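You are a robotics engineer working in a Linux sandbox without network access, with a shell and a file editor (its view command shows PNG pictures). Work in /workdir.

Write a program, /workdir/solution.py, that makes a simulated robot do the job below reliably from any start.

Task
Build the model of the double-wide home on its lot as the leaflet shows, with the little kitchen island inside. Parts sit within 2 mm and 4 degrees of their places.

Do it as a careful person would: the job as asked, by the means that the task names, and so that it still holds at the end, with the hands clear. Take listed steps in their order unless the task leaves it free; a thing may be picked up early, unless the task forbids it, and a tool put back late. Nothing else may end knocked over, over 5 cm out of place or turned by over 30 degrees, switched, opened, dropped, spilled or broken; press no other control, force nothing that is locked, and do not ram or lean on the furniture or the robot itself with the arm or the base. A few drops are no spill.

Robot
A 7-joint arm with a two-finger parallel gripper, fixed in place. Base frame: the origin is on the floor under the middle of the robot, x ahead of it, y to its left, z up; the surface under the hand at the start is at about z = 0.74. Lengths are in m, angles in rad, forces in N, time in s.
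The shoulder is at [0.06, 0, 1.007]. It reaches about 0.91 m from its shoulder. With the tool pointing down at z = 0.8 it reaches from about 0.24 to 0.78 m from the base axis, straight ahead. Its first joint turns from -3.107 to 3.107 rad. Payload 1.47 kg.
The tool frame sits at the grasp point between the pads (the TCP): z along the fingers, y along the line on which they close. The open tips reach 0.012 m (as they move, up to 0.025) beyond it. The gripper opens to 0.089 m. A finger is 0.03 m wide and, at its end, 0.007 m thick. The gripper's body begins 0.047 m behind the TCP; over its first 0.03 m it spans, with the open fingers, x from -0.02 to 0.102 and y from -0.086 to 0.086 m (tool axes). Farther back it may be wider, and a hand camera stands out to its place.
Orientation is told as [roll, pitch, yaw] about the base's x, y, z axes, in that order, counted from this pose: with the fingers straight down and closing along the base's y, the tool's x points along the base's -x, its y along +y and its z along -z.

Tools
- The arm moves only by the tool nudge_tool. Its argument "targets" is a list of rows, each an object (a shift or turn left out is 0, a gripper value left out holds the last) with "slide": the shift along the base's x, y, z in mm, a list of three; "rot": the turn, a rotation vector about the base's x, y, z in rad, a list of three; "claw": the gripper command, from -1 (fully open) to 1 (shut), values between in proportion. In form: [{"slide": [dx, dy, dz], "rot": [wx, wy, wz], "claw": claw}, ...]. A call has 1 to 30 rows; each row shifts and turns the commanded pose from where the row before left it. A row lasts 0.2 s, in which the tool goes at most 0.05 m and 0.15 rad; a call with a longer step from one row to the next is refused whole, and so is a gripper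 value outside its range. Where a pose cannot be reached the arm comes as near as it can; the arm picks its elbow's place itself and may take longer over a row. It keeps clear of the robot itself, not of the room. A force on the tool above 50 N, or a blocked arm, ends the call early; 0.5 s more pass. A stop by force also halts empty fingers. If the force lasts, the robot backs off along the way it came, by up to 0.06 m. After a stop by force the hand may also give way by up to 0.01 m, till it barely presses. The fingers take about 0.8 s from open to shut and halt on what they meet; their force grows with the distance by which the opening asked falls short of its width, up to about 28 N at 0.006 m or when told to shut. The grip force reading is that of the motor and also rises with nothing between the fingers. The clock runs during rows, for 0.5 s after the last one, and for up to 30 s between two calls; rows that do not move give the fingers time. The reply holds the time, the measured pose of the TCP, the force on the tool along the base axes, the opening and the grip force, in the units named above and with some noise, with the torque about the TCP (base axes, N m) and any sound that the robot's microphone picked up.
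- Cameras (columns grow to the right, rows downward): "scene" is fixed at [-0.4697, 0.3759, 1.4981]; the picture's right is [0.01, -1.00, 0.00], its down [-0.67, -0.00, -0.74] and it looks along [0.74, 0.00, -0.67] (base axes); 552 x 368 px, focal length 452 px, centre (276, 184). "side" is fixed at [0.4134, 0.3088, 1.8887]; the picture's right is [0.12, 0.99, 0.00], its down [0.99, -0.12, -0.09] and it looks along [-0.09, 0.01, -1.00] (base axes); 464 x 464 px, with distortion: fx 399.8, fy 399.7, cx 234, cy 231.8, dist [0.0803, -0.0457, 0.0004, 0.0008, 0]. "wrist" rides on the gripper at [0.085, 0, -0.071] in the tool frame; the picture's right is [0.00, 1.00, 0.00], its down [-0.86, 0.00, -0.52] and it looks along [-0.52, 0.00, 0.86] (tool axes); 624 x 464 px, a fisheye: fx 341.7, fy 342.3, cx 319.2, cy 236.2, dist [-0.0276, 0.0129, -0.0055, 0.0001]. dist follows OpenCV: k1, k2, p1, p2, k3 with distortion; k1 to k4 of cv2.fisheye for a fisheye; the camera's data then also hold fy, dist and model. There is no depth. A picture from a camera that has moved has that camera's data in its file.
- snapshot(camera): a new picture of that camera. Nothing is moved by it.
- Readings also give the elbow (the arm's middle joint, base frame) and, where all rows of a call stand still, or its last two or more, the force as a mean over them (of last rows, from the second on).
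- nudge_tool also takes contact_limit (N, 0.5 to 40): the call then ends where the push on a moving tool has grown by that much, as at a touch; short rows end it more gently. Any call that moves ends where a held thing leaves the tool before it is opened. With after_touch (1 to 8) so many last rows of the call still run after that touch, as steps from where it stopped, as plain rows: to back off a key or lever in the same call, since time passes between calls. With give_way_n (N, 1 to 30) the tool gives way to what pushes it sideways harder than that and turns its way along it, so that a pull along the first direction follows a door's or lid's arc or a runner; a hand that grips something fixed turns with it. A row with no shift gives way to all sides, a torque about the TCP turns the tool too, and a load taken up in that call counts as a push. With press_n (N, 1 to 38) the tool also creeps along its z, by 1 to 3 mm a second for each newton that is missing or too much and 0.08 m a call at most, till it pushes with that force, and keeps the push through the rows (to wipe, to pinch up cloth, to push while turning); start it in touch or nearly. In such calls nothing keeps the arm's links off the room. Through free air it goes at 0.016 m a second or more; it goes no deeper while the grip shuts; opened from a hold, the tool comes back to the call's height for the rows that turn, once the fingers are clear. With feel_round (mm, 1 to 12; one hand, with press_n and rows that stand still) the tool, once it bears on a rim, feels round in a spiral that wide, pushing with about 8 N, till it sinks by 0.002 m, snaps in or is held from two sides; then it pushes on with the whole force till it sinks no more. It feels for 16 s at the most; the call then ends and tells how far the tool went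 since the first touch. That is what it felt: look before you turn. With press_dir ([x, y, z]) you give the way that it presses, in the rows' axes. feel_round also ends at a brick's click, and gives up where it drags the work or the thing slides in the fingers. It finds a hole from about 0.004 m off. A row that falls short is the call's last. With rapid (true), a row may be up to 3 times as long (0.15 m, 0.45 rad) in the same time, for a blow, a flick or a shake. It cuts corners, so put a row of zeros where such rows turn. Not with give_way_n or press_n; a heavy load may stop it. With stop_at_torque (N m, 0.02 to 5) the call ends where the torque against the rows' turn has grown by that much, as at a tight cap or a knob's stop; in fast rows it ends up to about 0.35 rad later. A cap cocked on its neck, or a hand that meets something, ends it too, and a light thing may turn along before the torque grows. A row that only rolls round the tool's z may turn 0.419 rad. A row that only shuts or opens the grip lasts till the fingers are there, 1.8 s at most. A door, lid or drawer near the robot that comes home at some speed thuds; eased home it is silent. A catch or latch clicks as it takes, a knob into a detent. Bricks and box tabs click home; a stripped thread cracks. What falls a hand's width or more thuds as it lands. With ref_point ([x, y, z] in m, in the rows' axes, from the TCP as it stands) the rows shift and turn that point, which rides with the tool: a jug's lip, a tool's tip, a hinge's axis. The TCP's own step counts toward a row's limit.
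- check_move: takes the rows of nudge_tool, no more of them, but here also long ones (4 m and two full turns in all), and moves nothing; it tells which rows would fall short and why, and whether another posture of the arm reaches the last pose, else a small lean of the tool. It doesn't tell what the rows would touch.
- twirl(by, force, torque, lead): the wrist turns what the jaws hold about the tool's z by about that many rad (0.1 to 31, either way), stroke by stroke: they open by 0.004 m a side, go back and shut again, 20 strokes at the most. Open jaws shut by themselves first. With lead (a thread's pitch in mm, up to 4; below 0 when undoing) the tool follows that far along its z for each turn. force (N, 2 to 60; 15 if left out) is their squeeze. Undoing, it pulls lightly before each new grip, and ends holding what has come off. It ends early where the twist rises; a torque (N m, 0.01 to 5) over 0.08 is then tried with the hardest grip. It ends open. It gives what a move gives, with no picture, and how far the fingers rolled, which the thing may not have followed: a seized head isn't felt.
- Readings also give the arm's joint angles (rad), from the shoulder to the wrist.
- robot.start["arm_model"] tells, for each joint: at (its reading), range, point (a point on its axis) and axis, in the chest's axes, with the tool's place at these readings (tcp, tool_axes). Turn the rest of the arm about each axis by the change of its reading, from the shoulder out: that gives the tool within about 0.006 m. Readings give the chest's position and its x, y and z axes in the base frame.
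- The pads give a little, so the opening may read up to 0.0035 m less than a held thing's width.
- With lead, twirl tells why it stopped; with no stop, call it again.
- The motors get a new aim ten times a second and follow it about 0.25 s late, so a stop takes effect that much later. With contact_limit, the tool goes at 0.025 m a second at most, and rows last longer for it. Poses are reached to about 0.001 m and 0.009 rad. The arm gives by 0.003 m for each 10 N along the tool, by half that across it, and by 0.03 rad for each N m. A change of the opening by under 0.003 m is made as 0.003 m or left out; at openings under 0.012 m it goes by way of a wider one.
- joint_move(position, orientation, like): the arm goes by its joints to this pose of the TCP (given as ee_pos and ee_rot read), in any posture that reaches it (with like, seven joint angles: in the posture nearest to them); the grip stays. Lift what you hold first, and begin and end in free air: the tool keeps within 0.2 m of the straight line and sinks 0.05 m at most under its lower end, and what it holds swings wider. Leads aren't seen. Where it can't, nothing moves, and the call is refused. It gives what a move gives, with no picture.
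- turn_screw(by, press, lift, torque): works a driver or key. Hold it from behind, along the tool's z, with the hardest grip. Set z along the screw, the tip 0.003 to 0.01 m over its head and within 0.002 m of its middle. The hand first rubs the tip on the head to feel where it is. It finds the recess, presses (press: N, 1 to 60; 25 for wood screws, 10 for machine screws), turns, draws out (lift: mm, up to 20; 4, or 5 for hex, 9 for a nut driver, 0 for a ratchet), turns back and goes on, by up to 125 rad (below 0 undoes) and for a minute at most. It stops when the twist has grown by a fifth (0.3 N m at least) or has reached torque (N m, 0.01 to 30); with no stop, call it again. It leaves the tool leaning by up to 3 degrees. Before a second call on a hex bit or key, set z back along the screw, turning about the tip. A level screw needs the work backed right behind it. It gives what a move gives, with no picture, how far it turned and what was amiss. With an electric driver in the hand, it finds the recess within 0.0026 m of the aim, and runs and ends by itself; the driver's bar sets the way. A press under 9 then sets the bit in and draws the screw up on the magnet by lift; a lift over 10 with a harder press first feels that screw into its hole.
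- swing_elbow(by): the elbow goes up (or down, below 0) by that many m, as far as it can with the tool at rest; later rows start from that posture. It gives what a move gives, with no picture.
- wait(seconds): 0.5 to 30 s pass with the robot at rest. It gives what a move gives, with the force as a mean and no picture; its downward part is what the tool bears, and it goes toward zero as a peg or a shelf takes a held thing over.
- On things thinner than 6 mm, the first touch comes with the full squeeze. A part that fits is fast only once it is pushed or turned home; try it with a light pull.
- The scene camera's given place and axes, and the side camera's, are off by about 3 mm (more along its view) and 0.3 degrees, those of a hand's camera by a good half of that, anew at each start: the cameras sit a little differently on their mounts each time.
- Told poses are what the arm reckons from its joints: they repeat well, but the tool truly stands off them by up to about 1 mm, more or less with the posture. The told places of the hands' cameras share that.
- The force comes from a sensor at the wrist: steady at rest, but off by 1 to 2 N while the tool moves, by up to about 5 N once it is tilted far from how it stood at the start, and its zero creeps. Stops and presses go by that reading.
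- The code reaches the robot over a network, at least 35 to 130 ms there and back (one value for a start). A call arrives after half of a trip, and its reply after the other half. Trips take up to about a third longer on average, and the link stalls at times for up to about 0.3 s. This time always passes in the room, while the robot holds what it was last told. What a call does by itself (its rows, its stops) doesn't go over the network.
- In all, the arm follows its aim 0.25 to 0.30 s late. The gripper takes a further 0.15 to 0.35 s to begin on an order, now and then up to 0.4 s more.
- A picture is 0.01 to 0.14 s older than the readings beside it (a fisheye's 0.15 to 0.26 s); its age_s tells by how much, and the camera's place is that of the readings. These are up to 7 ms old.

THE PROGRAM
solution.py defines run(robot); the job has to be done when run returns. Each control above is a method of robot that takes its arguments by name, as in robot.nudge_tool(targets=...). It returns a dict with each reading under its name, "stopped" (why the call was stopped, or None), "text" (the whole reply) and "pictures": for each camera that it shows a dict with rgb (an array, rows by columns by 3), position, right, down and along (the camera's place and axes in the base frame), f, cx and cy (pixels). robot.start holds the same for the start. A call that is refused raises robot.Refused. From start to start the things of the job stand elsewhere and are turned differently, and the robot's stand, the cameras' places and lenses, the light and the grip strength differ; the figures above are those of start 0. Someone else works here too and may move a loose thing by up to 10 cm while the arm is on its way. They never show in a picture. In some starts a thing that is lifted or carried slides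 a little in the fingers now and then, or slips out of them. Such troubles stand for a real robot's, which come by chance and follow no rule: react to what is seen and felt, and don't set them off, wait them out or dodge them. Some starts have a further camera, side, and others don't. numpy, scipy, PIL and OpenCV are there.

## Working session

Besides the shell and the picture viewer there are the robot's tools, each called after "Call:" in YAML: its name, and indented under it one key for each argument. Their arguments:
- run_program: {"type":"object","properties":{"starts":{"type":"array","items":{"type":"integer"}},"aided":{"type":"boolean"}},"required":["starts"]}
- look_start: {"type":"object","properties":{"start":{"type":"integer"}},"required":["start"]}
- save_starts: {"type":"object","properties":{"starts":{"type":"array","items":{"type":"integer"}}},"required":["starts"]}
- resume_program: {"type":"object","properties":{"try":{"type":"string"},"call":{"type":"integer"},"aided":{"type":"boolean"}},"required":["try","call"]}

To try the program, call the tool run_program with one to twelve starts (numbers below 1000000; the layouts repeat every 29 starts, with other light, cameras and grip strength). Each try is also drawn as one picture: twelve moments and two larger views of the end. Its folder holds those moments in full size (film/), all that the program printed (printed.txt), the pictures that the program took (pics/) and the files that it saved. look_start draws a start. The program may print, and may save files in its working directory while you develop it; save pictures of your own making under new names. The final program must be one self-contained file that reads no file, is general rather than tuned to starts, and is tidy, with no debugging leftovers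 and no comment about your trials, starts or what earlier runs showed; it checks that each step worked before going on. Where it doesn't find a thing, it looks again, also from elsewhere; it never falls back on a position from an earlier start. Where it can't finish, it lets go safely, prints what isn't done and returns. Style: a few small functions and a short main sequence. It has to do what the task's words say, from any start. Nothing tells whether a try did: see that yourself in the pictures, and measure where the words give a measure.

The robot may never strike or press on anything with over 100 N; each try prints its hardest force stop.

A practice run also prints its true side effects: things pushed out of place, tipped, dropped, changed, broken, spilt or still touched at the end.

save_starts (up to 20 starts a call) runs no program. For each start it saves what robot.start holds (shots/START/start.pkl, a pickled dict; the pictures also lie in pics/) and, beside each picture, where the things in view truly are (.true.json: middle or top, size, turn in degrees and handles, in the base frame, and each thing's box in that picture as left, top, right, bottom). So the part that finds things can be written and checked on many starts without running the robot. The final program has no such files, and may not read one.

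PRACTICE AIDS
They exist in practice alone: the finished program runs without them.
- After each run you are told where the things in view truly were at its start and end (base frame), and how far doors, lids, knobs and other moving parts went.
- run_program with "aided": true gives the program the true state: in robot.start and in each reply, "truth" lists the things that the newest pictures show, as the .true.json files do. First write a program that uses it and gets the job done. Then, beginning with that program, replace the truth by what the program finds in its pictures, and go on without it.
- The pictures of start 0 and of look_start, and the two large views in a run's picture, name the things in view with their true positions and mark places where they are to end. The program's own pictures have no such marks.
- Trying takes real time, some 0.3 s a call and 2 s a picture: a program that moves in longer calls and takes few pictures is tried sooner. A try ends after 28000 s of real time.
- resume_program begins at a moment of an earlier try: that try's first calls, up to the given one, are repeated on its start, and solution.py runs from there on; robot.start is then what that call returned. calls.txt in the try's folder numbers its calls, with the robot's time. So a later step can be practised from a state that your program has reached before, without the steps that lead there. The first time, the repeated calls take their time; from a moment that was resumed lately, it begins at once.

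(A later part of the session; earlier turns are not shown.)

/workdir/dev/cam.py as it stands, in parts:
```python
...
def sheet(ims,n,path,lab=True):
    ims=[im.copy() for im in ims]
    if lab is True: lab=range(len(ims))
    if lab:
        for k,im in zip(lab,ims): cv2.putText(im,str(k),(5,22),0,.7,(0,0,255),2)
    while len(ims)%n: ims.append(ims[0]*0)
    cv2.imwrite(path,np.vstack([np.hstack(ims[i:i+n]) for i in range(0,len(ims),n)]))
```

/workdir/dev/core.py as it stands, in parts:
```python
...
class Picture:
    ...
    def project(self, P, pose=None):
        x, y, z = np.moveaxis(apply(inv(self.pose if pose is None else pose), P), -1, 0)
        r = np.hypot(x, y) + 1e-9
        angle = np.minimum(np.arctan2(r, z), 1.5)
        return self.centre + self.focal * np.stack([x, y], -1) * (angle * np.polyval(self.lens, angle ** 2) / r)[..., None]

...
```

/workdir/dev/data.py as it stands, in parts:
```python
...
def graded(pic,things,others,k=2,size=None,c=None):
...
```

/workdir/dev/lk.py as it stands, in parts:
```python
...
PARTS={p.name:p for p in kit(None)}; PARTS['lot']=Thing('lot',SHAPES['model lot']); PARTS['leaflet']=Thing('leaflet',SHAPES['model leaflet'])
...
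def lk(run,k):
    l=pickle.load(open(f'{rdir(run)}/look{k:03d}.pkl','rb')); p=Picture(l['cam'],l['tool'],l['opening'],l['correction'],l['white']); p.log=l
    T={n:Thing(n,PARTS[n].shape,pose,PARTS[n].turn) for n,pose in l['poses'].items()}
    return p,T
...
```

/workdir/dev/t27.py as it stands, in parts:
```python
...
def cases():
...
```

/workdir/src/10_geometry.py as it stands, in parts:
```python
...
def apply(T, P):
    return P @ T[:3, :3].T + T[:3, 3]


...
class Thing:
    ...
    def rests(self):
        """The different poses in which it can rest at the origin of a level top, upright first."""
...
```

```bash
cd /workdir; cat src/60_site.py src/70_job.py
```

```text
# ---------------------------------------------------------------- moving about and looking

class Site:
    """What is known of the table and the things on it, with the arm's ways to move and to look there."""

    def __init__(self, robot):
        self.arm = Arm(robot)
        self.mount = inv(self.arm.tool) @ camera_pose(robot.start['pictures']['wrist'])
        self.correction, self.white, self.table = np.eye(4), None, None
        self.lot, self.leaflet = Thing('lot', lot_shape()), Thing('leaflet', leaflet_shape())
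        self.parts, self.built = kit(self.lot), [self.lot]
        self.fixtures = [slab(310)]
        self.held = self.grip = None

    def things(self):
        return [thing for thing in (self.lot, self.leaflet, *self.parts) if thing.pose is not None]

    def balls(self):
        hand = hand_balls(self.arm.opening)
        return np.vstack([load_balls(self.held, self.grip), hand]) if self.arm.width else hand

    def climb(self):
        """Rises straight up till the hand and its load are above everything on the table."""
        high = aloft(self.arm.aim, self.balls())
        if high[2, 3] > self.arm.tool[2, 3] + 3:
            self.arm.slide(high)

    def travel(self, goal):
        """Goes to this posture over everything on the table."""
        self.climb()
        stops = route(self.arm.q, goal, self.balls(), [slab(CRUISE - 20)] + self.fixtures)
        if stops is None:
            raise Failed('there is no free way')
        for a, b in zip(stops, stops[1:]):
            for q in np.linspace(a, b, int(abs(b - a).max() / 1.5) + 2)[1:]:
                self.arm.swing(q)

    def go_above(self, tool):
        stops = approach(tool, self.balls(), self.fixtures)
        if stops is None:
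            raise Failed('the place is out of reach')
        self.travel(stops[0])

    def look(self):
        shot = self.arm.picture()
        if self.arm.width:
            self.held.pose = self.arm.tool @ inv(self.grip)
        white = np.array([1.35, 1.27, 1.16]) * shot['rgb'].mean() if self.white is None else self.white
        return Picture(shot, self.arm.tool, self.arm.opening, self.correction, white)

    def look_at(self, spot, distance, side, lean=0.0):
        """Takes a picture of a spot from above, with the camera on about this side of the hand and leaning that way."""
        obstacles = [slab(CRUISE - 20)] + self.fixtures
        for more, turn in itertools.product((0, -0.2, 0.2, -0.45, 0.45), (0, 0.5, -0.5, 1, -1)):
            camera = flat(*spot[:2], TABLE, side + turn) @ pitched(lean + more) @ flat(z=distance) @ DOWN @ flat(yaw=-np.pi / 2)
            q = posture(camera @ inv(self.mount), obstacles)
            if q is not None and awkwardness(q) < 1.3 and room(q[None], self.balls(), obstacles) > 12:
                with contextlib.suppress(Failed):
                    self.travel(q)
                    return self.look()
        return None

    def on_table(self, spot):
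        """Whether a part may lie at this spot."""
        x, y, _ = apply(inv(self.table), np.r_[spot, TABLE])
        return abs(x) < 750 and -400 < y < 90


def find_lot(site):
    """Finds the lot and the leaflet behind it from high up, and returns the pictures taken."""
    pictures = []
    for azimuth, reach in ((0.4, 350), (-0.3, 350), (1.1, 350), (0.1, 450), (0.8, 450), (-1.1, 350), (1.9, 350)):
        picture = site.look_at(SHOULDER + apply(flat(yaw=azimuth), np.array([reach, 0, 0])), 470, azimuth, 0.15)
        if picture and site.lot.pose is None:
            identify([site.lot], [picture], [], lambda spot: norm(spot - SHOULDER[:2]) < 800)
        if picture and site.lot.pose is not None:
            concrete = apply(site.lot.pose, stripe(-50, 50, 40, 12))
            if site.white is None:
                site.white = picture.white = np.median(picture.sample(picture.project(concrete)), 0)
            pictures.append(picture)
            identify([site.leaflet], [picture], [site.lot], lambda spot: norm(spot - site.lot.pose[:2, 3]) < 400)
        if site.leaflet.pose is not None:
            return pictures
    raise Failed('the lot and its leaflet are not in sight')


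def survey(site):
    """Finds the lot, the leaflet and the parts, and measures how the camera sits on the hand."""
    pictures = find_lot(site)
    stand = bar(-210, 210, (-47, 0), (47, 0), (3, 300), (8, 300))
    window = [box(-2000, 2000, 112, 500, 0, 1000), box(-2000, 2000, 96, 500, 0, 68)]
    site.fixtures = [obstacle(site.leaflet.pose, stand, *window)]
    site.table = site.leaflet.pose @ flat(x=(inv(site.leaflet.pose) @ site.lot.pose)[0, 3])
    back = heading(site.table) + np.pi / 2
    pictures += [site.look_at(site.lot.pose[:3, 3], 270, back + turn, 0.3) for turn in (np.pi / 2, -np.pi / 2)]
    views = [site.look_at(apply(site.table, np.array([x, -140, 0])), 290, back) for x in (-440, -250, 250, 410)]
    site.correction = calibrate(site.lot, list(filter(None, pictures + views)), [site.leaflet])
    for picture in filter(None, views):
        picture.pose = picture.told @ site.correction
    identify(site.parts, list(filter(None, views)), site.things(), site.on_table)
    search(site, site.parts)


def search(site, parts, near=None):
    """Looks for those of the parts whose place is not known: round a spot if one is given, then all over the table."""
    back = heading(site.table) + np.pi / 2
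    views = [] if near is None else [(near, 280, back), (near, 250, back + 1), (near, 250, back - 1)]
    views += [(apply(site.table, np.array([x, y, 0])), 250, back) for y in (-220, -50) for x in (-470, -320, 320, 450)]
    for spot, distance, side in views:
        missing = [part for part in parts if part.pose is None]
        picture = missing and site.look_at(spot, distance, side)
        if picture:
            identify(missing, [picture], site.things(), site.on_table)


def review(site, picture, parts):
    """Fits those of the loose parts that the picture should show to it, and forgets the places of those that are gone."""
    for part in parts:
        if len(picture.edges([part], site.things())[0]) > 0.1 * len(part.shape.points):
            slack, pivot = on_table(part, 2)
            if fit([part], [picture], slack, site.things(), pivot)[0] < 0.35:
                part.pose = None
# ---------------------------------------------------------------- handling a part

def descend(site, tool):
    """Goes over a tool pose and straight down to it, and stops at a touch."""
    arm = site.arm
    if norm((tool - arm.aim)[:2, 3]) > 1.5:
        arm.slide(flat(z=arm.aim[2, 3] - tool[2, 3]) @ tool)
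    arm.slide(tool, 5, contact_limit=4)
    if arm.stopped:
        raise Failed('the hand met something on its way')


def pick(site, part, grip, width):
    """Takes the part up with this grip."""
    arm = site.arm
    near = [other for other in site.parts if other not in site.built and other.pose is not None
            and other.shape.distance(apply(inv(other.pose), part.pose[:3, 3])) < 130]
    site.climb()
    arm.open(width + SPARE)
    site.go_above(part.pose @ grip)
    for height in (30, 0, None):
        review(site, site.look(), near)
        if any(other.pose is None for other in near):
            raise Failed('something has been moved')
        if height is not None:
            descend(site, flat(z=height) @ part.pose @ grip)
    miss = untwist(inv(part.pose @ grip) @ arm.tool)
    if norm(miss[:3]) > 4:
        raise Failed('the fingers are not round it')
    site.held, site.grip = part, grip @ twist(miss * [1, 0, 1, 0, 1, 0])
    arm.open(0)
    if not -4 < arm.opening - width < 2:
        raise Failed('the fingers did not close on it')
    arm.width = arm.opening
    arm.rise(15, 5)


def release(site):
    site.held.pose = site.arm.tool @ inv(site.grip)
    site.arm.open(site.arm.opening + SPARE)
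    site.arm.rise(20, 5)


def sight_building(site, picture, pivot):
    """Fits the lot and all that is built on it to the picture."""
    level = flat(*site.lot.pose[:2, 3], TABLE, heading(site.lot.pose)) @ inv(site.lot.pose)
    for thing in site.built:
        thing.pose = level @ thing.pose
    pivot = inv(site.lot.pose) @ level @ pivot
    for shift in (2, 6, 12):
        slack = (shift, shift, 1, 0.004, 0.004, shift / 200)
        support, _ = fit(site.built, [picture], slack, site.things(), site.lot.pose @ pivot)
        if support > 0.7:
            break
    if support < 0.5:
        raise Failed('the lot is not where it was')


def sight_load(site, picture):
    """Measures how the held part sits in the fingers, where it may have slid."""
    tool, part = site.arm.tool, site.held
    slid = Thing(part.name, part.shape, part.pose)
    others = [thing for thing in site.things() if thing is not part]
    support = fit([part], [picture], (0.3, 0.4, 0.08, 0.003, 0.001, 0.003), others, tool)[0]
    level = tool @ pitched(np.arctan2(-tool[2, 0], -tool[2, 2]))
    better = fit([slid], [picture], (2.5, 0.4, 4, 0.003, 0.07, 0.003), others, level)[0]
    if max(support, better) < 0.4:
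        raise Failed('it does not sit in the fingers as it did')
    site.grip = inv(slid.pose if better > support + 0.1 else part.pose) @ tool


def insert(site, part, which):
    """Brings the held part to this one of its seats, pushes it home and lets go."""
    arm = site.arm

    def above(height, aside=0.0):
        return frame(site.lot.pose[:3, :3] @ [0, aside, height]) @ part.seats()[which] @ site.grip

    def sight():
        picture = site.look()
        sight_building(site, picture, part.seats()[which])
        if part.holder is not site.lot:
            fit([part.holder], [picture], (0.4, 0.4, 0.2, 0.002, 0.002, 0.003), site.things())
        sight_load(site, picture)

    site.go_above(above(0, part.aside))
    sight()
    descend(site, above(part.hover, part.aside))
    sight()
    for _ in range(3):
        arm.slide(above(part.hover), 2)
        sight()
        arm.slide(above(part.hover - 2), 2)
        arm.slide(above(-2), 1.2, contact_limit=3.5)
        if arm.tool[2, 3] > above(part.depth - 2.5)[2, 3]:
            arm.press(5, feel_round=4)
        arm.press(8)
        if arm.tool[2, 3] < above(2)[2, 3]:
            return release(site)
    raise Failed('it does not go home')


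def check_seat(site, part, which):
    """Looks whether the part sits in its place."""
    picture = site.look()
    sight_building(site, picture, part.seats()[which])
    part.pose = part.seats()[which]
    support, _ = fit([part], [picture], (2, 2, 2, 0.04, 0.02, 0.02), site.things())
    off = norm(apply(part.pose, part.shape.corners) - apply(part.seats()[which], part.shape.corners), axis=1).max()
    if support < 0.5 or off > 2.6:
        raise Failed('it does not sit in its place')
    part.pose = part.seats()[which]
    site.built.append(part)


def free_places(site, part):
    """Poses on the bare table at which the part has room all round."""
    others = [thing for thing in site.things() + site.fixtures if thing is not part]
    spots = [site.table @ flat(x, y) for x in range(-480, 420, 30) for y in (-220, -180, -140)]
    gaps = clearance(np.array([spot[None, :3, 3] for spot in spots]), 0, others, part.shape.high[0] + 70)
    best = max(zip(gaps, spots), key=lambda pair: pair[0] - 0.05 * abs(norm(pair[1][:2, 3] - SHOULDER[:2]) - 480))[1]
    return [best @ flat(yaw=yaw) for yaw in np.arange(0, 6.28, np.pi / 4)]


def set_down(site, place):
    """Lays the held part on the table."""
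    site.go_above(place @ site.grip)
    sight_load(site, site.look())
    descend(site, flat(z=10) @ place @ site.grip)
    site.arm.slide(flat(z=-2) @ place @ site.grip, 1.2, contact_limit=4)
    release(site)
    site.held.pose = place


# ---------------------------------------------------------------- the job

def advance(site, part):
    """Takes the part to its seat, or else to a free place from which one grip will do that."""
    things = site.things() + site.fixtures
    cost, grip, width, seat = plan(part, part.seats(), things)
    if cost < 5.5:
        which = int(np.argmin([norm(seat - one) for one in part.seats()]))
        pick(site, part, grip, width)
        insert(site, part, which)
        return check_seat(site, part, which)
    cost, grip, width, place = plan(part, free_places(site, part), things)
    if grip is None:
        raise Failed('there is no way to grip it')
    pick(site, part, grip, width)
    set_down(site, place)


def recover(site, part):
    """Frees the hand after a mishap, and finds the part and whatever else has moved."""
    arm = site.arm
    if arm.width:
        with contextlib.suppress(Failed):
            site.climb()
            place = min(free_places(site, part), key=lambda place: norm((place @ site.grip - arm.tool)[:3, :3]))
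            set_down(site, place)
    if not arm.width:
        spot, part.pose = arm.tool[:3, 3], None
        arm.open(max(arm.opening, 14))
        site.climb()
        arm.open(WIDEST)
        search(site, site.parts, spot)


def install(site, part):
    """Builds the part in, with several tries, and tells whether that worked."""
    for _ in range(7):
        try:
            if part.pose is not None and part not in site.built and not site.arm.width:
                advance(site, part)
        except Failed as why:
            print(f'{part.name}: {why}')
            recover(site, part)
    return part in site.built


def run(robot):
    site = Site(robot)
    site.arm.rise(max(1100 - site.arm.tool[2, 3], 0))
    survey(site)
    for part in site.parts:
        if not install(site, part):
            break
    site.climb()
    print('Not done:', [part.name for part in site.parts if part not in site.built])
```

```bash
cd /workdir; cat dev/g1.py; cat dev/w_log.py; cat dev/w_chaos0.py; cat dev/t27.py; cat dev/build.py; cat dev/par.sh; cat dev/tv.sh; cat dev/lk.py; ls dev runs
```

```text
from t27 import *
MAROON=(0.45,0.0,-1.2)
COAT={'back chassis':(BLACK,-1,99),'front chassis':(BLACK,-1,99),'grey section':(GREY,6,99),'cream section':(CREAM,6,99),'island':(MAROON,-1,11),
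 'chimney roof':(SLATE,-1,24),'cooler roof':(SLATE,-1,24),'ridge cap':(PINE,-1,99),'porch':((.21,-.3,-.2),-1,99),'stairway':(GREY,-1,99),'canopy':(TEAL,48,99),'sign':(RED,-1,10,28,99),'tree':(LEAF,24,99)}
rnd=np.random.default_rng(0)
import os
for kv in os.environ.get('OPT','').split(): pass
def skin(shape,bands):
    P=rnd.uniform(shape.low-.5,shape.high+.5,(40000,3)); P=P[np.searchsorted(bands,P[:,2])%2==1]; d=shape.distance(P); P=P[(d>0)&(d<.3)][:1000]
    return P[norm(P[:,None]-shape.points,axis=2).min(1)>1.2][:400]
for n,p in PARTS.items():
    if n in COAT: p.shape.coat=(COAT[n][0],skin(p.shape,COAT[n][1:]))
SIZE=400
class View:
    def __init__(s,picture,tint,known):
        s.eye=(picture.pose[:3,3]-[0,0,TABLE]).astype(np.float32); axis=picture.pose[:3,2]; s.cell=s.eye[2]/150
        s.origin=s.eye[:2]+axis[:2]*s.eye[2]-s.cell*SIZE/2
        t=np.arange(SIZE)*s.cell; P=np.dstack([np.stack(np.meshgrid(t,t,indexing='ij'),-1)+s.origin,np.full((SIZE,SIZE),TABLE)])
        image=picture.sample(cv2.resize(picture.project(P),None,fx=2,fy=2))
        seen=cv2.resize(picture.shows(P[1::2,1::2].reshape(-1,3)).reshape(SIZE//2,-1).astype(np.uint8),(SIZE,SIZE))>0
        gy,gx=(cv2.Sobel(image,cv2.CV_32F,*o,scale=1/8) for o in((1,0),(0,1)))
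        xx,yy,xy=(np.einsum('ijk,ijk->ij',a,b) for a,b in((gx,gx),(gy,gy),(gx,gy))); scale=1/(xx+yy+picture.grain**2/2)
        maps=[np.maximum(((yy-xx)*c-2*xy*si)*scale,0)**2 for c,si in ring(0,0,0,1,8)[:,:2].tolist()]
        maps=np.array([cv2.resize(m,(SIZE,SIZE),interpolation=cv2.INTER_AREA) for m in maps])
        if known:
            K,D=picture.edges(known,[]); K=K-[0,0,TABLE]; K=np.vstack([K-D*.8,K,K+D*.8]); D=np.vstack([D]*3)
            ij,b=s.spots(K.T.astype(np.float32),D.T.astype(np.float32)); m=np.zeros((8,SIZE,SIZE),np.uint8)
            for o in(-1,0,1): m.reshape(8,-1)[(b+o)%8,ij]=1
            m=np.array([cv2.dilate(x,np.ones((3,3),np.uint8)) for x in m]); maps=np.where(m,np.minimum(maps,.2),maps)
        paint=picture.likeness(cv2.resize(image,(SIZE,SIZE),interpolation=cv2.INTER_AREA),tint)
        s.raw=np.where(seen,np.concatenate([maps,paint[None]]),np.array([.12]*8+[.2])[:,None,None]).astype(np.float32); s.cache={}
    def maps(s,blur):
        if blur not in s.cache:
            k=2*int(blur)+1
            M=[cv2.GaussianBlur(cv2.dilate(m,np.ones((k,k),np.uint8)) if i<8 else m,(0,0),max(blur*.7,.5)) for i,m in enumerate(s.raw)]
            s.cache[blur]=np.array([m-(LOC if i<8 else LOCP)*cv2.blur(m,(31,31) if i<8 else (61,61)) for i,m in enumerate(M)]).reshape(9,-1)
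        return s.cache[blur]
    def spots(s,P,D=None):
        x,y,z=P; w=1/np.maximum(s.eye[2]-z,20); u,v=(x-s.eye[0])*w,(y-s.eye[1])*w
        i,j=((r*np.float32(s.eye[2]/s.cell)+np.float32((s.eye[k]-s.origin[k])/s.cell+.5)).clip(0,SIZE-1).astype(np.int32) for k,r in enumerate((u,v)))
        if D is None: return i*SIZE+j
        return i*SIZE+j,(np.arctan2(D[1]+v*D[2],D[0]+u*D[2])*np.float32(8/np.pi)+np.float32(16.5)).astype(np.int32)&7
def rate(T,P,D,Q,views,blur):
    out=[]
    for t in np.array_split(np.float32(T),len(T)//400+1):
        R=np.ascontiguousarray(t[:,:3].transpose(1,0,2)); p,d,q=R@P,R@D,R@Q; e=0; c=1
        for v in views:
            m=v.maps(blur); ij,b=v.spots(p,d); e=e+m.ravel().take(b*SIZE*SIZE+ij).mean(1); c=c*(.03+m[8].take(v.spots(q)).mean(1).clip(0))
        out.append(e/len(views)*c**(PW/len(views)))
    return np.concatenate(out)
PW=.6; NS=150000; LOC=.7; LOCP=.6; TOP=24; CELL=6; STG=((2,600,12),(1,200,20),(0,50,40)); WP=1.5; UP=.88; exec(os.environ.get('OPT',''))
def twists(v):
    T=np.tile(np.eye(4),(len(v),1,1)); T[:,:3,3]=v[:,:3]; T[:,:3,:3]=Rotation.from_rotvec(v[:,3:]).as_matrix(); return T
def hypotheses(part,rest,views,seeds,ceiling):
    sh=part.shape; eye=apply(inv(rest),np.array([0,0,1e4])); above=rnd.permutation(np.flatnonzero(sh.seen_from(eye)&~sh.hollow&(abs(sh.along@rest[2,:3])<.7)))[:70]
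    Q=sh.coat[1]; Q=Q[~sh.hides(Q,eye,0)][:24]
    if len(Q)<3: return []
    P,D,Q=[np.float32(np.c_[X,np.full(len(X),w)].T) for X,w in((sh.points[above]-sh.middle,1),(sh.along[above],0),(Q-sh.middle,1))]
    hull=(sh.corners-sh.middle)[ConvexHull(sh.corners).vertices][::1+len(sh.corners)//60].T
    n=NS; tilt=rnd.normal(size=(n,3))*[.25,.25,0]*(rnd.uniform(size=(n,1))<.5)
    T=twists(np.c_[np.zeros((n,5)),rnd.uniform(0,2*np.pi,n)])@twists(np.c_[np.zeros((n,3)),tilt])@frame(R=rest[:3,:3])
    T[:,:3,3]=rnd.choice(seeds,n)-np.einsum('nij,jn->ni',T[:,:3,:3],Q[:3,rnd.integers(Q.shape[1],size=n)])
    def ground(T): low=-(T[:,2,:3]@hull).min(1); T[:,2,3]=np.clip(T[:,2,3],low,low+ceiling(T[:,:2,3])); return T
    T[:,2,3]*=(rnd.uniform(size=n)<.7)|tilt.any(1); T=ground(T); size=(sh.high-sh.low)/2; reach=np.r_[1,1,1,1.5/np.hypot(np.roll(size,1),np.roll(size,2))]
    for blur,keep,gens in STG:
        s=rate(T,P,D,Q,views,blur); k=np.argsort(-s)
        k=k[:20000]; k=k[np.sort(np.unique(np.c_[T[k,:2,3]/(CELL+size[0]/10),T[k,:3,0]*(blur<2)*1.5].round().astype(int),axis=0,return_index=True)[1])]
        k=k[:keep]; T,s=T[k],s[k]
        for g in range(gens):
            m=4; tr=ground(np.repeat(T,m,0)@twists(rnd.normal(size=(len(T)*m,6))*reach*(1+blur)*rnd.uniform(.2,2,(len(T)*m,1))*(rnd.uniform(size=(len(T)*m,6))<.6)))
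            st=rate(tr,P,D,Q,views,blur).reshape(-1,m); b=st.argmax(1); st=st.max(1); tr=tr.reshape(-1,m,4,4)[np.arange(len(T)),b]
            T[st>s]=tr[st>s]; s=np.maximum(s,st)
    return [(a,flat(z=TABLE)@t@frame(-sh.middle)) for a,t in zip(s,T)]
def verdict(t,pics,known):
    sh=t.shape; size=(sh.high-sh.low)/2; slack=np.r_[1.5+size[0]/50,1.5,1.5,2/np.hypot(np.roll(size,1),np.roll(size,2))]
    s,n=fit([t],pics,slack,known,t.pose@frame(sh.middle)); a=b=0
    for p in pics:
        Q=apply(t.pose,sh.coat[1]); Q=Q[p.shows(Q,known+[t])]
        if len(Q): a+=p.likeness(p.sample(p.project(Q)),sh.coat[0]).sum(); b+=len(Q)
    return s*n/(n+.1*len(sh.points)),(a+.3)/(b+3),n
def deep(a,b): return clearance(apply(a.pose, np.vstack([a.shape.points, *(solid.middle for solid in a.shape.solids)])), 0, [b]) < -3
def find(part,pics,known,near,top=12):
    views=[View(p,part.shape.coat[0],known) for p in pics]
    S=np.c_[rnd.uniform(-300,300,(400000,2))+near[:2],100*rnd.uniform(size=400000)**2].astype(np.float32); w=1
    for v in views: w=w*(.02+v.maps(1)[8].take(v.spots(S.T)).clip(0))
    leaf=[t for t in known if t.name=='leaflet'][0]; y=apply(inv(leaf.pose),S)[:,1]
    K=np.vstack([apply(t.pose,t.shape.points) for t in known if t is not leaf]); top_=np.zeros((400,400),np.float32); cell=lambda X:tuple((X[:,:2]/5+200).astype(int).clip(0,399).T)
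    np.maximum.at(top_,cell(K),K[:,2]-TABLE); top_=cv2.dilate(top_,np.ones((11,11),np.uint8))+2; ceiling=lambda X:top_[cell(X)]
    w=w**(WP/len(views))*(y>-370)*(y<60)*~leaf.shape.hides(apply(inv(leaf.pose),np.float64(S+[0,0,TABLE])),np.array([0,-300,2000.]))*(S[:,2]<ceiling(S)+(part.shape.high-part.shape.low)[1:].max()); seeds=S[rnd.choice(len(S),20000,p=np.float64(w)/np.float64(w).sum())]
    H=[]
    for r in part.rests():
        if apply(r,part.shape.middle)[2]<60: H+=hypotheses(part,r,views,seeds,ceiling)
    H.sort(key=lambda h:-h[0]); out=[]; chosen=[]
    for s,T in H:
        if all(norm(apply(T,part.shape.middle)-apply(U,part.shape.middle))>5 or min(norm((T-U@flat(yaw=y))[:3,:3]) for y in np.arange(0,6.28,part.turn))>.3 for U in chosen):
            chosen.append(T); t=Thing(part.name,part.shape,T); e,c,n=verdict(t,pics,known); out.append((e*c**.4*(1-.5*any(deep(t,k) for k in known))*(UP if t.pose[2,2]<.8 else 1),e,c,n,s,len(out),t))
            if len(out)==TOP: break
    return sorted(out,key=lambda o:-o[0])
def terr(t,tr):
    C_=apply(t.pose,block(1,1,-1,1)*(t.shape.high-t.shape.low)/2+(t.shape.high+t.shape.low)/2)
    return norm(C_.mean(0)-1000*np.array(tr['centre'])),np.degrees(np.arccos(t.pose[2,2].clip(-1,1)))
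if __name__=='__main__':
    CS=cases(); res={}
    for i in (map(int,sys.argv[1:]) if len(sys.argv)>1 else range(len(CS))):
        run,looks,n,near,tr=CS[i]; L=[lk(run,k) for k in looks]; pics=[l[0] for l in L]; known=[t for m,t in L[0][1].items() if m!=n]
        t0=time.time(); out=find(PARTS[n],pics,known,near); res[i]=[o[-1].pose for o in out]
        tl=min(tr['tilt'],180-tr['tilt']) if n=='porch' else tr['tilt']; ok=lambda o:terr(o[-1],tr)[0]<4+o[-1].shape.high[0]/25 and abs(terr(o[-1],tr)[1]-tl)<8
        good=[o for o in out if ok(o)]; bad=[o for o in out if not ok(o)]; f=lambda o:'%.2f(e%.2f c%.2f s%.2f #%d) d%.0f t%.0f'%(o[0],o[1],o[2],o[4],o[5],*terr(o[-1],tr))
        print('ok ' if ok(out[0]) else 'BAD',i,n,tr['tilt'],f'{time.time()-t0:.0f}s','| good',f(good[0]) if good else '-','| bad',f(bad[0]) if bad else '-',flush=True)
        pickle.dump(res[i],open(f'/tmp/g1_{i}.pkl','wb'))
# ---- development logging wrapper
import pickle as _pk, time as _tm, sys as _sys
np.set_printoptions(precision=2,suppress=True,linewidth=170)
_NAME={'back chassis':'model chassis','front chassis':'model chassis','grey section':'grey model section','cream section':'cream model section','island':'model island','porch':'model porch','stairway':'model stairway','canopy':'porch canopy','sign':'yard sign','tree':'model tree','lot':'model lot','leaflet':'model leaflet'}
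_G=dict(n=0,t=0,site=None,truth=None,reply=None,pic=-1)
_out=open('trace.txt','w')
def _p(*a): print(f"[{_G['n']} t{_G['t']:.0f} c{_tm.process_time():.0f}]",*a,file=_out,flush=True)
class _Robot:
    def __init__(s,r): s.r=r; s.start=r.start; s.Refused=r.Refused
    def __getattr__(s,k):
        f=getattr(s.r,k)
        def g(**kw):
            try: r=f(**kw)
            except s.r.Refused as e: _p('REFUSED',k,str(e)[:200]); raise
            _G['n']+=1; _G['t']=r.get('time',_G['t']); _G['reply']=r
            if r.get('truth'): _G['truth']=r['truth']
            if k=='nudge_tool':
                rows=kw['targets']; sh=np.sum([x.get('slide',[0,0,0]) for x in rows],0)
                if 'contact_limit' in kw or r['stopped'] or 'claw' in rows[0] or 'press_n' in kw: _p('   nudge',sh,rows[0].get('claw',''),'->',1000*np.array(r['ee_pos']),'F',np.array(r['wrist_force']),'op',round(1000*r['opening'],1),(r['stopped'] or '').replace('; the commanded pose is now the measured one',''),*[l[32:] for l in r['text'].split('\n') if l.startswith('the tool went')])
            elif r.get('stopped'): _p('  ',k,r['stopped'])
            t=r.get('text','')
            for line in t.split('\n'):
                if any(w in line.lower() for w in('sound','heard','thud','click','microphone')): _p('   ',line[:150])
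            return r
        return g
def _terr(th):
    c=[t for t in _G['truth'] or [] if t['name']==_NAME.get(th.name,th.name)]
    if not c or th.pose is None: return ''
    mid=apply(th.pose,(th.shape.low+th.shape.high)/2); t=min(c,key=lambda t:norm(1000*np.array(t['centre'])-mid))
    per=np.degrees(th.turn); return f"truth-est {1000*np.array(t['centre'])-mid} yaw {(t['yaw']-np.degrees(heading(th.pose))+per/2)%per-per/2:.1f} tilt {t['tilt']}"
_look=Site.look
def look(self):
    p=_look(self); _G['pic']+=1; _G['site']=self
    _pk.dump(dict(cam={k:v for k,v in _G['reply']['pictures']['wrist'].items()},tool=p.tool,opening=self.arm.opening,q=self.arm.q,correction=self.correction,white=p.white,truth=_G['truth'],poses={t.name:t.pose for t in self.things()},built=[t.name for t in self.built],held=self.arm.width and self.held.name,by=_sys._getframe(1).f_code.co_name),open(f"look{_G['pic']:03d}.pkl",'wb'))
    x=''
    if self.arm.width and _G['truth']:
        th=self.held; c=[t for t in _G['truth'] if t['name']==_NAME.get(th.name,th.name)]
        if c:
            mid=apply(th.pose,(th.shape.low+th.shape.high)/2); t=min(c,key=lambda t:norm(1000*np.array(t['centre'])-mid)); x=f"INHAND {apply(inv(p.tool),1000*np.array(t['centre']))-apply(inv(_G['grip0']),(th.shape.low+th.shape.high)/2)} tilt {t['tilt']}"
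    _p(f"look {_G['pic']}",_sys._getframe(1).f_code.co_name,x); return p
Site.look=look
_fit=fit
def fit(things,pictures,slack,others,pivot=None):
    a=things[0].pose; pv=a if pivot is None else pivot; r=_fit(things,pictures,slack,others,pivot); by=_sys._getframe(1).f_code.co_name
    if by not in('judge',):
        d=untwist(inv(pv)@things[0].pose@inv(a)@pv); _p(f'   fit {things[0].name}+{len(things)-1} {r[0]:.2f}/{r[1]}',d[:3],1000*d[3:],_terr(things[0]))
    return r
_judge=judge
def judge(thing,pictures,others):
    a=thing.pose; r=_judge(thing,pictures,others)
    if _sys._getframe(1).f_code.co_name!='identify': _p(f'   judge {thing.name} {r:.2f}',untwist(inv(a)@thing.pose)[[0,1,2,5]],_terr(thing))
    return r
_identify=identify
def identify(things,*a,**k):
    r=_identify(things,*a,**k)
    for t in things: _p('   identify',t.name,'-' if t.pose is None else t.pose[:3,3],_terr(t))
    return r
_plan=plan
def plan(part,*a,**k):
    r=_plan(part,*a,**k); _p('PLAN',part.name,f'{r[0]:.1f}','' if r[1] is None else f'w{r[2]} at {r[1][:3,3]} pitch {np.degrees(np.arcsin(r[1][2,0])):.0f} head {np.degrees(heading(r[1])):.0f}'); return r
plan.__name__='plan'
_cal=calibrate
def calibrate(*a): X=_cal(*a); v=untwist(X); _p('CALIB',v[:3],1000*v[3:]); return X
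_init=Failed.__init__
def _finit(self,*a): _init(self,*a); _p('FAILED',*a)
Failed.__init__=_finit
_slide=Arm.slide
def slide(self,goal,*a,**k):
    d=untwist(goal@inv(self.tool)); sh=(goal-self.tool)[:3,3]; _slide(self,goal,*a,**k)
    if _sys._getframe(1).f_code.co_name=='insert' and 'contact_limit' in k: _G['home']=goal[2,3]+2
_press=Arm.press
def press(self,f,**k): a=self.tool[:3,3]; _press(self,f,**k); _p(f'   PRESS {f} {k} from {a[2]-_G["home"]:.1f} to {self.tool[2,3]-_G["home"]:.1f}',(self.tool[:3,3]-a)[:2])
Arm.press=press
Arm.slide=slide
_run=run
def run(robot):
    _run(_Robot(robot)); _p('END')

_pick=pick
def pick(site,*a):
    _pick(site,*a); _G['grip0']=site.grip
_R=np.random.default_rng(int(1e4*abs(np.sum(__import__('os').getpid()))))
def _drop(site,tool):
    arm=site.arm; site.climb(); stops=approach(tool,site.balls(),site.fixtures)
    path=route(arm.q,stops[0],site.balls(),[slab(CRUISE-20)]+site.fixtures)
    qs=np.vstack([between(a,b,6) for a,b in zip(path,path[1:])]); P=link_frames(qs)[6][0]; s=np.r_[0,np.cumsum(norm(np.diff(P,axis=0),axis=1))]
    k=int(np.searchsorted(s,_R.uniform(0,max(s[-1]-70,1)))); k=min(k,len(qs)-2); d=unit(P[min(k+8,len(P)-1)]-P[k])
    if k>2: site.travel(qs[k])
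    v=_R.uniform(8,30); w=arm.width; arm.width=0.0; arm.aim=None
    arm.note(arm.robot.nudge_tool(targets=[{'slide':(v*d).tolist(),'claw':float(1-2*(w+8)/WIDEST)}]*3))
    _p('CHAOS',site.held.name,f'at {s[k]:.0f} of {s[-1]:.0f} v {5*v:.0f}'); raise Failed('it slipped out of the fingers')
_insert=insert
def insert(site,part,which):
    if not hasattr(part,'dropped'): part.dropped=True; _drop(site,part.seats()[which]@site.grip)
    _insert(site,part,which)
def search(site,parts,near=None):
    if near is None: return
    back=heading(site.table)+np.pi/2; missing=[p for p in parts if p.pose is None and not hasattr(p,'gone')]
    views=[p for p in (site.look_at(near,280,back),site.look_at(near,260,back+1.3,0.4),site.look_at(near,260,back-1.3,0.4)) if p]
    _pk.dump(dict(looks=list(range(_G['pic']-len(views)+1,_G['pic']+1)),names=[p.name for p in missing],near=near),open(f"case{_G['pic']:03d}.pkl",'wb'))
    if missing: identify(missing,views,site.things(),site.on_table)
    for p in missing:
        if p.pose is None: p.gone=True
def _run(robot):
    site=Site(robot); site.arm.rise(max(1100-site.arm.tool[2,3],0)); survey(site)
    skip=_R.integers(0,9)
    for k,part in enumerate(site.parts):
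        if k<skip: part.dropped=True
        if part.holder not in site.built: continue
        try: install(site,part)
        except Failed: pass
    site.climb()
from lk import *
def cases():
    out=[]
    for d in sorted(glob.glob('/workdir/runs/*')):
        run=d.split('/')[-1]
        for f in sorted(glob.glob(d+'/case*.pkl')):
            c=pickle.load(open(f,'rb'))
            if not c['looks']: continue
            L=[pickle.load(open(f'{d}/look{k:03d}.pkl','rb')) for k in c['looks']]
            for n in c['names']:
                ts=[t for l in L for t in l['truth'] if t['name']==NAME.get(n,n)]
                if 'chassis' in n:
                    oth=[p for m,p in L[-1]['poses'].items() if 'chassis' in m]
                    ts=[t for t in ts if all(norm(1000*np.array(t['centre'][:2])-p[:2,3])>25 for p in oth)]
                if not ts: continue
                t=min(ts,key=lambda t:norm(1000*np.array(t['centre'])-c['near']))
                if norm((1000*np.array(t['centre'])-c['near'])[:2])<270: out.append((run,c['looks'],n,c['near'],t))
    return out
if __name__=='__main__':
    CS=cases(); ims=[]; lab=[]
    for i,(run,looks,n,near,t) in enumerate(CS):
        if t['tilt']>3:
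            p,T=lk(run,looks[0]); c=p.project(1000*np.array(t['centre'])); s=330 if t['size'][0]>.1 or t['size'][1]>.1 else 130
            ims.append(cv2.resize(graded(p,[],[],2,(s,s),c),(300,300))); lab.append(f'{i} {n} {t["tilt"]}')
    C.sheet(ims,6,'/workdir/view/a.png',lab); print(len(CS))
import glob,sys
src='\n\n'.join(open(f).read() for f in sorted(glob.glob('/workdir/src/*.py')))
open('/workdir/dev/core.py','w').write(src)
if len(sys.argv)>1:
    open('/workdir/solution.py','w').write(src+('' if sys.argv[1]=='final' else '\n\n'+open('/workdir/dev/'+sys.argv[1]).read()))
#!/bin/bash
# par.sh script items...
export OMP_NUM_THREADS=1 OPENBLAS_NUM_THREADS=1; s=$1; shift; a=(); b=(); i=0; for x in "$@"; do if ((i++%2)); then b+=($x); else a+=($x); fi; done
python3 $s ${a[@]} >/tmp/a.txt 2>&1 & python3 $s ${b[@]} >/tmp/b.txt 2>&1; wait; cat /tmp/a.txt /tmp/b.txt | sort -k2,2n
#!/bin/bash
# tv.sh run [grep pattern]
cat $(ls -d /workdir/runs/$1* | tail -1)/trace.txt | sed 's/stopped in row \([0-9]*\): the force on the tool changed.*/TOUCH\1/; s/truth-est/T/; s/  */ /g; s/\[ /[/g; s/^\[\([0-9]*\) t[0-9]* c[0-9]*\]/\1/' | grep -E "${2:-.}"
from data import *
import glob
PARTS={p.name:p for p in kit(None)}; PARTS['lot']=Thing('lot',SHAPES['model lot']); PARTS['leaflet']=Thing('leaflet',SHAPES['model leaflet'])
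def rdir(run): return sorted(glob.glob(f'/workdir/runs/{run}*'))[-1]
def lk(run,k):
    l=pickle.load(open(f'{rdir(run)}/look{k:03d}.pkl','rb')); p=Picture(l['cam'],l['tool'],l['opening'],l['correction'],l['white']); p.log=l
    T={n:Thing(n,PARTS[n].shape,pose,PARTS[n].turn) for n,pose in l['poses'].items()}
    return p,T
if __name__=='__main__':
    run=sys.argv[1]; ims=[]
    for a in sys.argv[2:]:
        p,T=lk(run,int(a.rstrip('o'))); ims.append(overlay(p,list(T.values()) if a.endswith('o') else [],k=1))
    C.sheet(ims,min(3,len(ims)),'/workdir/view/a.png',sys.argv[2:])
dev:
R.pkl
X29.pkl
X30.pkl
X36.pkl
X41.pkl
X43.pkl
X50.pkl
X55.pkl
__pycache__
arm.py
arm2.py
build.py
cam.py
core.py
core_old.py
data.py
f1.py
f2.py
f3.py
fit2.py
fitdim.py
g1.py
g2.py
g3.py
he11.npy
kin.py
leaf.py
lk.py
models.py
moved.py
ov.py
par.sh
q.py
rect.py
s_fine.py
s_survey.py
s_under.py
show.py
t1.py
t10.py
t11.py
t12.py
t13.py
t14.py
t15.py
t16.py
t17.py
t18.py
t19.py
t2.py
t20.py
t21.py
t22.py
t23.py
t24.py
t25.py
t26.py
t27.py
t28.py
t3.py
t4.py
t5.py
t6.py
t7.py
t8.py
t9.py
tr.py
tv.sh
vis.py
w_chaos0.py
w_log.py
w_tmp.py
x_feel.py
zoom.py

runs:
003_start9
004_start9
005_start11
006_start11
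007_start14
007_start21
007_start24
008_start14
008_start21
008_start24
009_start14
010_start29
010_start30
010_start33
010_start36
010_start41
010_start43
010_start50
010_start55
011_start9
012_start9
013_start9
014_start9
015_start1
015_start9
016_start1
016_start2
016_start3
016_start4
017_start2
018_start10
018_start12
018_start5
018_start6
018_start7
018_start8
019_start13
019_start4
```

View /workdir/start0/pics/000_scene.png

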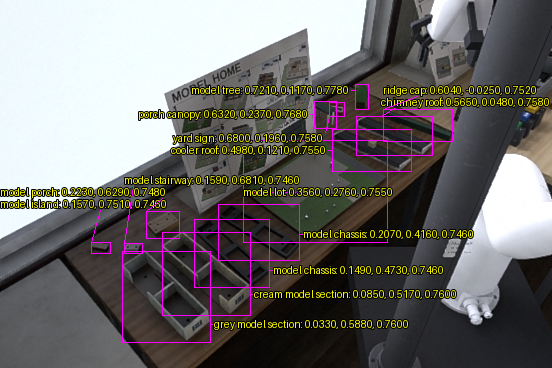

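```bash
cd /workdir/dev; export OMP_NUM_THREADS=1 OPENBLAS_NUM_THREADS=1; cat data.py | head -70; python3 - <<'E'
from t27 import *
CS=cases()
for i,(run,looks,n,near,t) in enumerate(CS):
    print(i,run[4:],n,'tilt',t['tilt'],'z %.0f'%(1000*t['centre'][2]-740),'d %.0f'%norm((1000*np.array(t['centre'])-near)[:2]),sep=' ',end=' | ')
print(CS[0][4])
for n,p in PARTS.items():
    if n in('lot','leaflet'): continue
    print(n,[(tuple(r[2,:3].round(2)),round(apply(r,p.shape.middle)[2])) for r in p.rests()])
E
```

```text
import sys,pickle,time; sys.path.insert(0,'/workdir/dev')
from core import *
import cam as C
np.set_printoptions(precision=2,suppress=True,linewidth=170)
NAME={'back chassis':'model chassis','front chassis':'model chassis','grey section':'grey model section','cream section':'cream model section','island':'model island','porch':'model porch','stairway':'model stairway','canopy':'porch canopy','sign':'yard sign','tree':'model tree','lot':'model lot','leaflet':'model leaflet'}
SHAPES={'model lot':lot_shape(),'model leaflet':leaflet_shape(),**{NAME.get(p.name,p.name):p.shape for p in kit(None)}}
def tp(t):
    T=flat(t['centre'][0]*1000,t['centre'][1]*1000,t['foot_top_z'][0]*1000,np.radians(t['yaw']))
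    return T@flat(y=2) if 'roof' in t['name'] else T
def load(s,run='010'):
    L=pickle.load(open(f'/workdir/runs/{run}_start{s}/log.pkl','rb'))
    pics=[Picture(l['cam'],l['tool'],l['opening'],np.eye(4),np.ones(3)) for l in L]
    T={}
    for l in L:
        for t in l['truth']:
            if t['name'] in SHAPES: T[(t['name'],tuple(t['centre']) if t['name']=='model chassis' else 0)]=Thing(t['name'],SHAPES[t['name']],tp(t))
    p=pics[1]; lot=T['model lot',0]; white=np.median(p.sample(p.project(apply(lot.pose,stripe(-90,90,40,12)))),0)
    for p in pics: p.white=white
    return pics,list(T.values())
def overlay(pic,things,others=(),k=2,col=(0,0,255)):
    im=cv2.resize(C.bright(pic.image[...,::-1],.7),None,fx=k,fy=k,interpolation=cv2.INTER_CUBIC)
    if things:
      P,D=pic.edges(things,others)
      for u in (pic.project(P)+.5)*k-.5: cv2.circle(im,tuple(u.round().astype(int)),0 if k<2 else 1,col,-1)
    return im
def err(a,b,sym=1):
    v=untwist(inv(a)@b); per=2*np.pi/sym if sym else 1e-9
    return np.r_[v[:3],np.degrees((heading(inv(a)@b)+per/2)%per-per/2)]
SYM={'model chassis':2,'model island':2,'ridge cap':2,'model porch':2,'porch canopy':2,'yard sign':2,'model tree':0}

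def truths(s,k,run='010'):
    L=pickle.load(open(f'/workdir/runs/{run}_start{s}/log.pkl','rb'))
    return [Thing(t['name'],SHAPES[t['name']],tp(t)) for t in L[k]['truth'] if t['name'] in SHAPES]
def close(run,name,X=np.zeros(6)):
    out=[]
    for l in pickle.load(open(f'/workdir/runs/{run}/log.pkl','rb')):
        if not l['tag'].startswith(name) or 'under' in l['tag']: continue
        if 'read' in l:
            r=l['read']; tool=frame(1000*np.array(r['ee_pos']),Rotation.from_euler('xyz',r['ee_rot']).as_matrix())@DOWN; op=r['opening']*1000
        else: tool,op=l['tool'],l['opening']
        p=Picture(l['cam'],tool,op,twist(X),np.array([95.,90,85])); T=[Thing(t['name'],SHAPES[t['name']],tp(t)) for t in l['truth'] if t['name'] in SHAPES]
        me=[t for t in T if t.name==name]
        if me: out.append((p,min(me,key=lambda t:norm(t.pose[:3,3]-tool[:3,3])),T,l['tag']))
    return out
def graded(pic,things,others,k=2,size=None,c=None):
    im=cv2.resize(C.bright(pic.image[...,::-1],.7),None,fx=k,fy=k,interpolation=cv2.INTER_CUBIC)
    if things:
        P,D=pic.edges(things,others)
        if len(P):
            g=(pic.cues(things,others,np.eye(4),1)[2]*[.5,1,1,1,.5]).max(1)
            for u,v in zip((pic.project(P)+.5)*k-.5,g): cv2.circle(im,tuple(u.round().astype(int)),1 if k>1 else 0,(0,int(255*v),int(255*(1-v))),-1)
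    return im if size is None else cv2.getRectSubPix(im,(int(size[0]*k),int(size[1]*k)),tuple(map(float,(c+.5)*k)))
0 start12 front chassis tilt 0 z 6 d 62 | 1 start12 grey section tilt 11 z 30 d 24 | 2 start12 cream section tilt 12 z 36 d 43 | 3 start12 porch tilt 162 z 14 d 136 | 4 start12 stairway tilt 0 z 6 d 36 | 5 start12 sign tilt 99 z 6 d 154 | 6 start12 tree tilt 90 z 18 d 90 | 7 start5 back chassis tilt 0 z 18 d 37 | 8 start5 front chassis tilt 0 z 6 d 14 | 9 start6 back chassis tilt 0 z 18 d 2 | 10 start6 front chassis tilt 0 z 18 d 3 | 11 start6 grey section tilt 9 z 30 d 63 | 12 start6 cream section tilt 9 z 59 d 52 | 13 start6 ridge cap tilt 73 z 31 d 66 | 14 start6 porch tilt 149 z 73 d 26 | 15 start6 stairway tilt 0 z 6 d 8 | 16 start6 stairway tilt 0 z 6 d 7 | 17 start6 stairway tilt 90 z 15 d 38 | 18 start6 sign tilt 68 z 13 d 33 | 19 start6 tree tilt 90 z 30 d 139 | 20 start7 back chassis tilt 0 z 6 d 32 | 21 start7 cream section tilt 0 z 20 d 0 | 22 start7 chimney roof tilt 0 z 18 d 27 | 23 start7 cooler roof tilt 29 z 51 d 112 | 24 start7 ridge cap tilt 0 z 12 d 17 | 25 start7 ridge cap tilt 73 z 72 d 30 | 26 start7 porch tilt 0 z 20 d 32 | 27 start7 stairway tilt 0 z 6 d 40 | 28 start7 sign tilt 99 z 6 d 97 | 29 start7 tree tilt 90 z 18 d 37 | 30 start8 grey section tilt 0 z 44 d 5 | 31 start8 cream section tilt 0 z 20 d 1 | 32 start8 cream section tilt 0 z 20 d 1 | 33 start8 cream section tilt 0 z 20 d 1 | 34 start8 cream section tilt 0 z 20 d 1 | 35 start8 cream section tilt 0 z 20 d 1 | 36 start8 cream section tilt 0 z 20 d 2 | 37 start8 cream section tilt 0 z 20 d 1 | 38 start8 ridge cap tilt 73 z 8 d 123 | 39 start8 porch tilt 0 z 8 d 3 | 40 start8 stairway tilt 0 z 6 d 6 | 41 start8 stairway tilt 0 z 6 d 6 | 42 start8 stairway tilt 146 z 5 d 107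 | 43 start8 sign tilt 0 z 18 d 245 | 44 start8 tree tilt 90 z 18 d 16 | {'name': 'model chassis', 'centre': [0.095, 0.501, 0.746], 'size': [0.196, 0.046, 0.012], 'yaw': 45.0, 'tilt': 0, 'foot_top_z': [0.74, 0.752]}
back chassis [((np.float64(0.0), np.float64(0.0), np.float64(1.0)), 6), ((np.float64(-0.0), np.float64(1.0), np.float64(0.0)), 23), ((np.float64(1.0), np.float64(-0.0), np.float64(-0.0)), 98)]
front chassis [((np.float64(0.0), np.float64(0.0), np.float64(1.0)), 6), ((np.float64(-0.0), np.float64(1.0), np.float64(0.0)), 23), ((np.float64(1.0), np.float64(-0.0), np.float64(-0.0)), 98)]
grey section [((np.float64(0.0), np.float64(0.0), np.float64(1.0)), 12), ((np.float64(-0.0), np.float64(1.0), np.float64(0.0)), 25), ((np.float64(0.0), np.float64(0.0), np.float64(-1.0)), 28), ((np.float64(0.0), np.float64(-1.0), np.float64(0.0)), 30), ((np.float64(1.0), np.float64(-0.0), np.float64(-0.0)), 99), ((np.float64(-1.0), np.float64(0.0), np.float64(-0.0)), 101)]
cream section [((np.float64(0.0), np.float64(0.0), np.float64(1.0)), 12), ((np.float64(-0.0), np.float64(1.0), np.float64(0.0)), 26), ((np.float64(0.0), np.float64(0.0), np.float64(-1.0)), 28), ((np.float64(0.0), np.float64(-1.0), np.float64(0.0)), 29), ((np.float64(-1.0), np.float64(0.0), np.float64(-0.0)), 97), ((np.float64(1.0), np.float64(-0.0), np.float64(-0.0)), 103)]
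island [((np.float64(0.0), np.float64(0.0), np.float64(1.0)), 7), ((np.float64(0.0), np.float64(0.0), np.float64(-1.0)), 6)]
chimney roof [((np.float64(0.0), np.float64(0.0), np.float64(1.0)), 9), ((np.float64(-0.0), np.float64(0.82), np.float64(-0.57)), 24), ((np.float64(0.0), np.float64(-0.41), np.float64(-0.91)), 26), ((np.float64(0.0), np.float64(0.0), np.float64(-1.0)), 27), ((np.float64(0.0), np.float64(-1.0), np.float64(0.0)), 30), ((np.float64(1.0), np.float64(-0.0), np.float64(-0.0)), 104), ((np.float64(-1.0), np.float64(0.0), np.float64(-0.0)), 104)]
cooler roof [((np.float64(0.0), np.float64(0.0), np.float64(1.0)), 9), ((np.float64(-0.0), np.float64(0.78), np.float64(-0.63)), 23), ((np.float64(0.0), np.float64(-1.0), np.float64(0.0)), 30), ((np.float64(1.0), np.float64(-0.0), np.float64(-0.0)), 104), ((np.float64(-1.0), np.float64(0.0), np.float64(-0.0)), 104)]
ridge cap [((np.float64(0.0), np.float64(0.0), np.float64(1.0)), 13), ((np.float64(-0.0), np.float64(0.96), np.float64(0.29)), 8), ((np.float64(0.0), np.float64(0.0), np.float64(-1.0)), 11), ((np.float64(-1.0), np.float64(0.0), np.float64(-0.0)), 100)]
porch [((np.float64(0.0), np.float64(0.0), np.float64(1.0)), 8), ((np.float64(-0.0), np.float64(1.0), np.float64(0.0)), 20), ((np.float64(1.0), np.float64(-0.0), np.float64(-0.0)), 29)]
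stairway [((np.float64(0.0), np.float64(0.0), np.float64(1.0)), 5), ((np.float64(0.0), np.float64(0.0), np.float64(-1.0)), 7), ((np.float64(-0.0), np.float64(0.55), np.float64(-0.83)), 7), ((np.float64(0.0), np.float64(-1.0), np.float64(0.0)), 10), ((np.float64(1.0), np.float64(-0.0), np.float64(-0.0)), 15), ((np.float64(-1.0), np.float64(0.0), np.float64(-0.0)), 15)]
canopy [((np.float64(0.0), np.float64(0.0), np.float64(1.0)), 46), ((np.float64(0.0), np.float64(0.0), np.float64(-1.0)), 10)]
sign [((np.float64(0.0), np.float64(0.0), np.float64(1.0)), 14), ((np.float64(-0.0), np.float64(0.99), np.float64(-0.15)), 6), ((np.float64(1.0), np.float64(-0.0), np.float64(-0.0)), 21), ((np.float64(0.0), np.float64(0.0), np.float64(-1.0)), 22)]
tree [((np.float64(0.0), np.float64(0.0), np.float64(1.0)), 40), ((np.float64(0.45), np.float64(0.89), np.float64(0.0)), 18)]
```

```bash
cd /workdir/dev; export OMP_NUM_THREADS=1 OPENBLAS_NUM_THREADS=1; python3 - <<'E'
from t27 import *
CS=cases(); ims=[]; lab=[]
for i in (3,14,26,39):
    run,looks,n,near,t=CS[i]
    for k in looks:
        p,T=lk(run,k); c=p.project(1000*np.array(t['centre']))
        ims.append(cv2.resize(graded(p,[],[],3,(110,110),c),(300,300))); lab.append(f'{i} {n} {t["tilt"]}')
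C.sheet(ims,6,'/workdir/view/a.png',lab)
E
```

```text
(no output)
```

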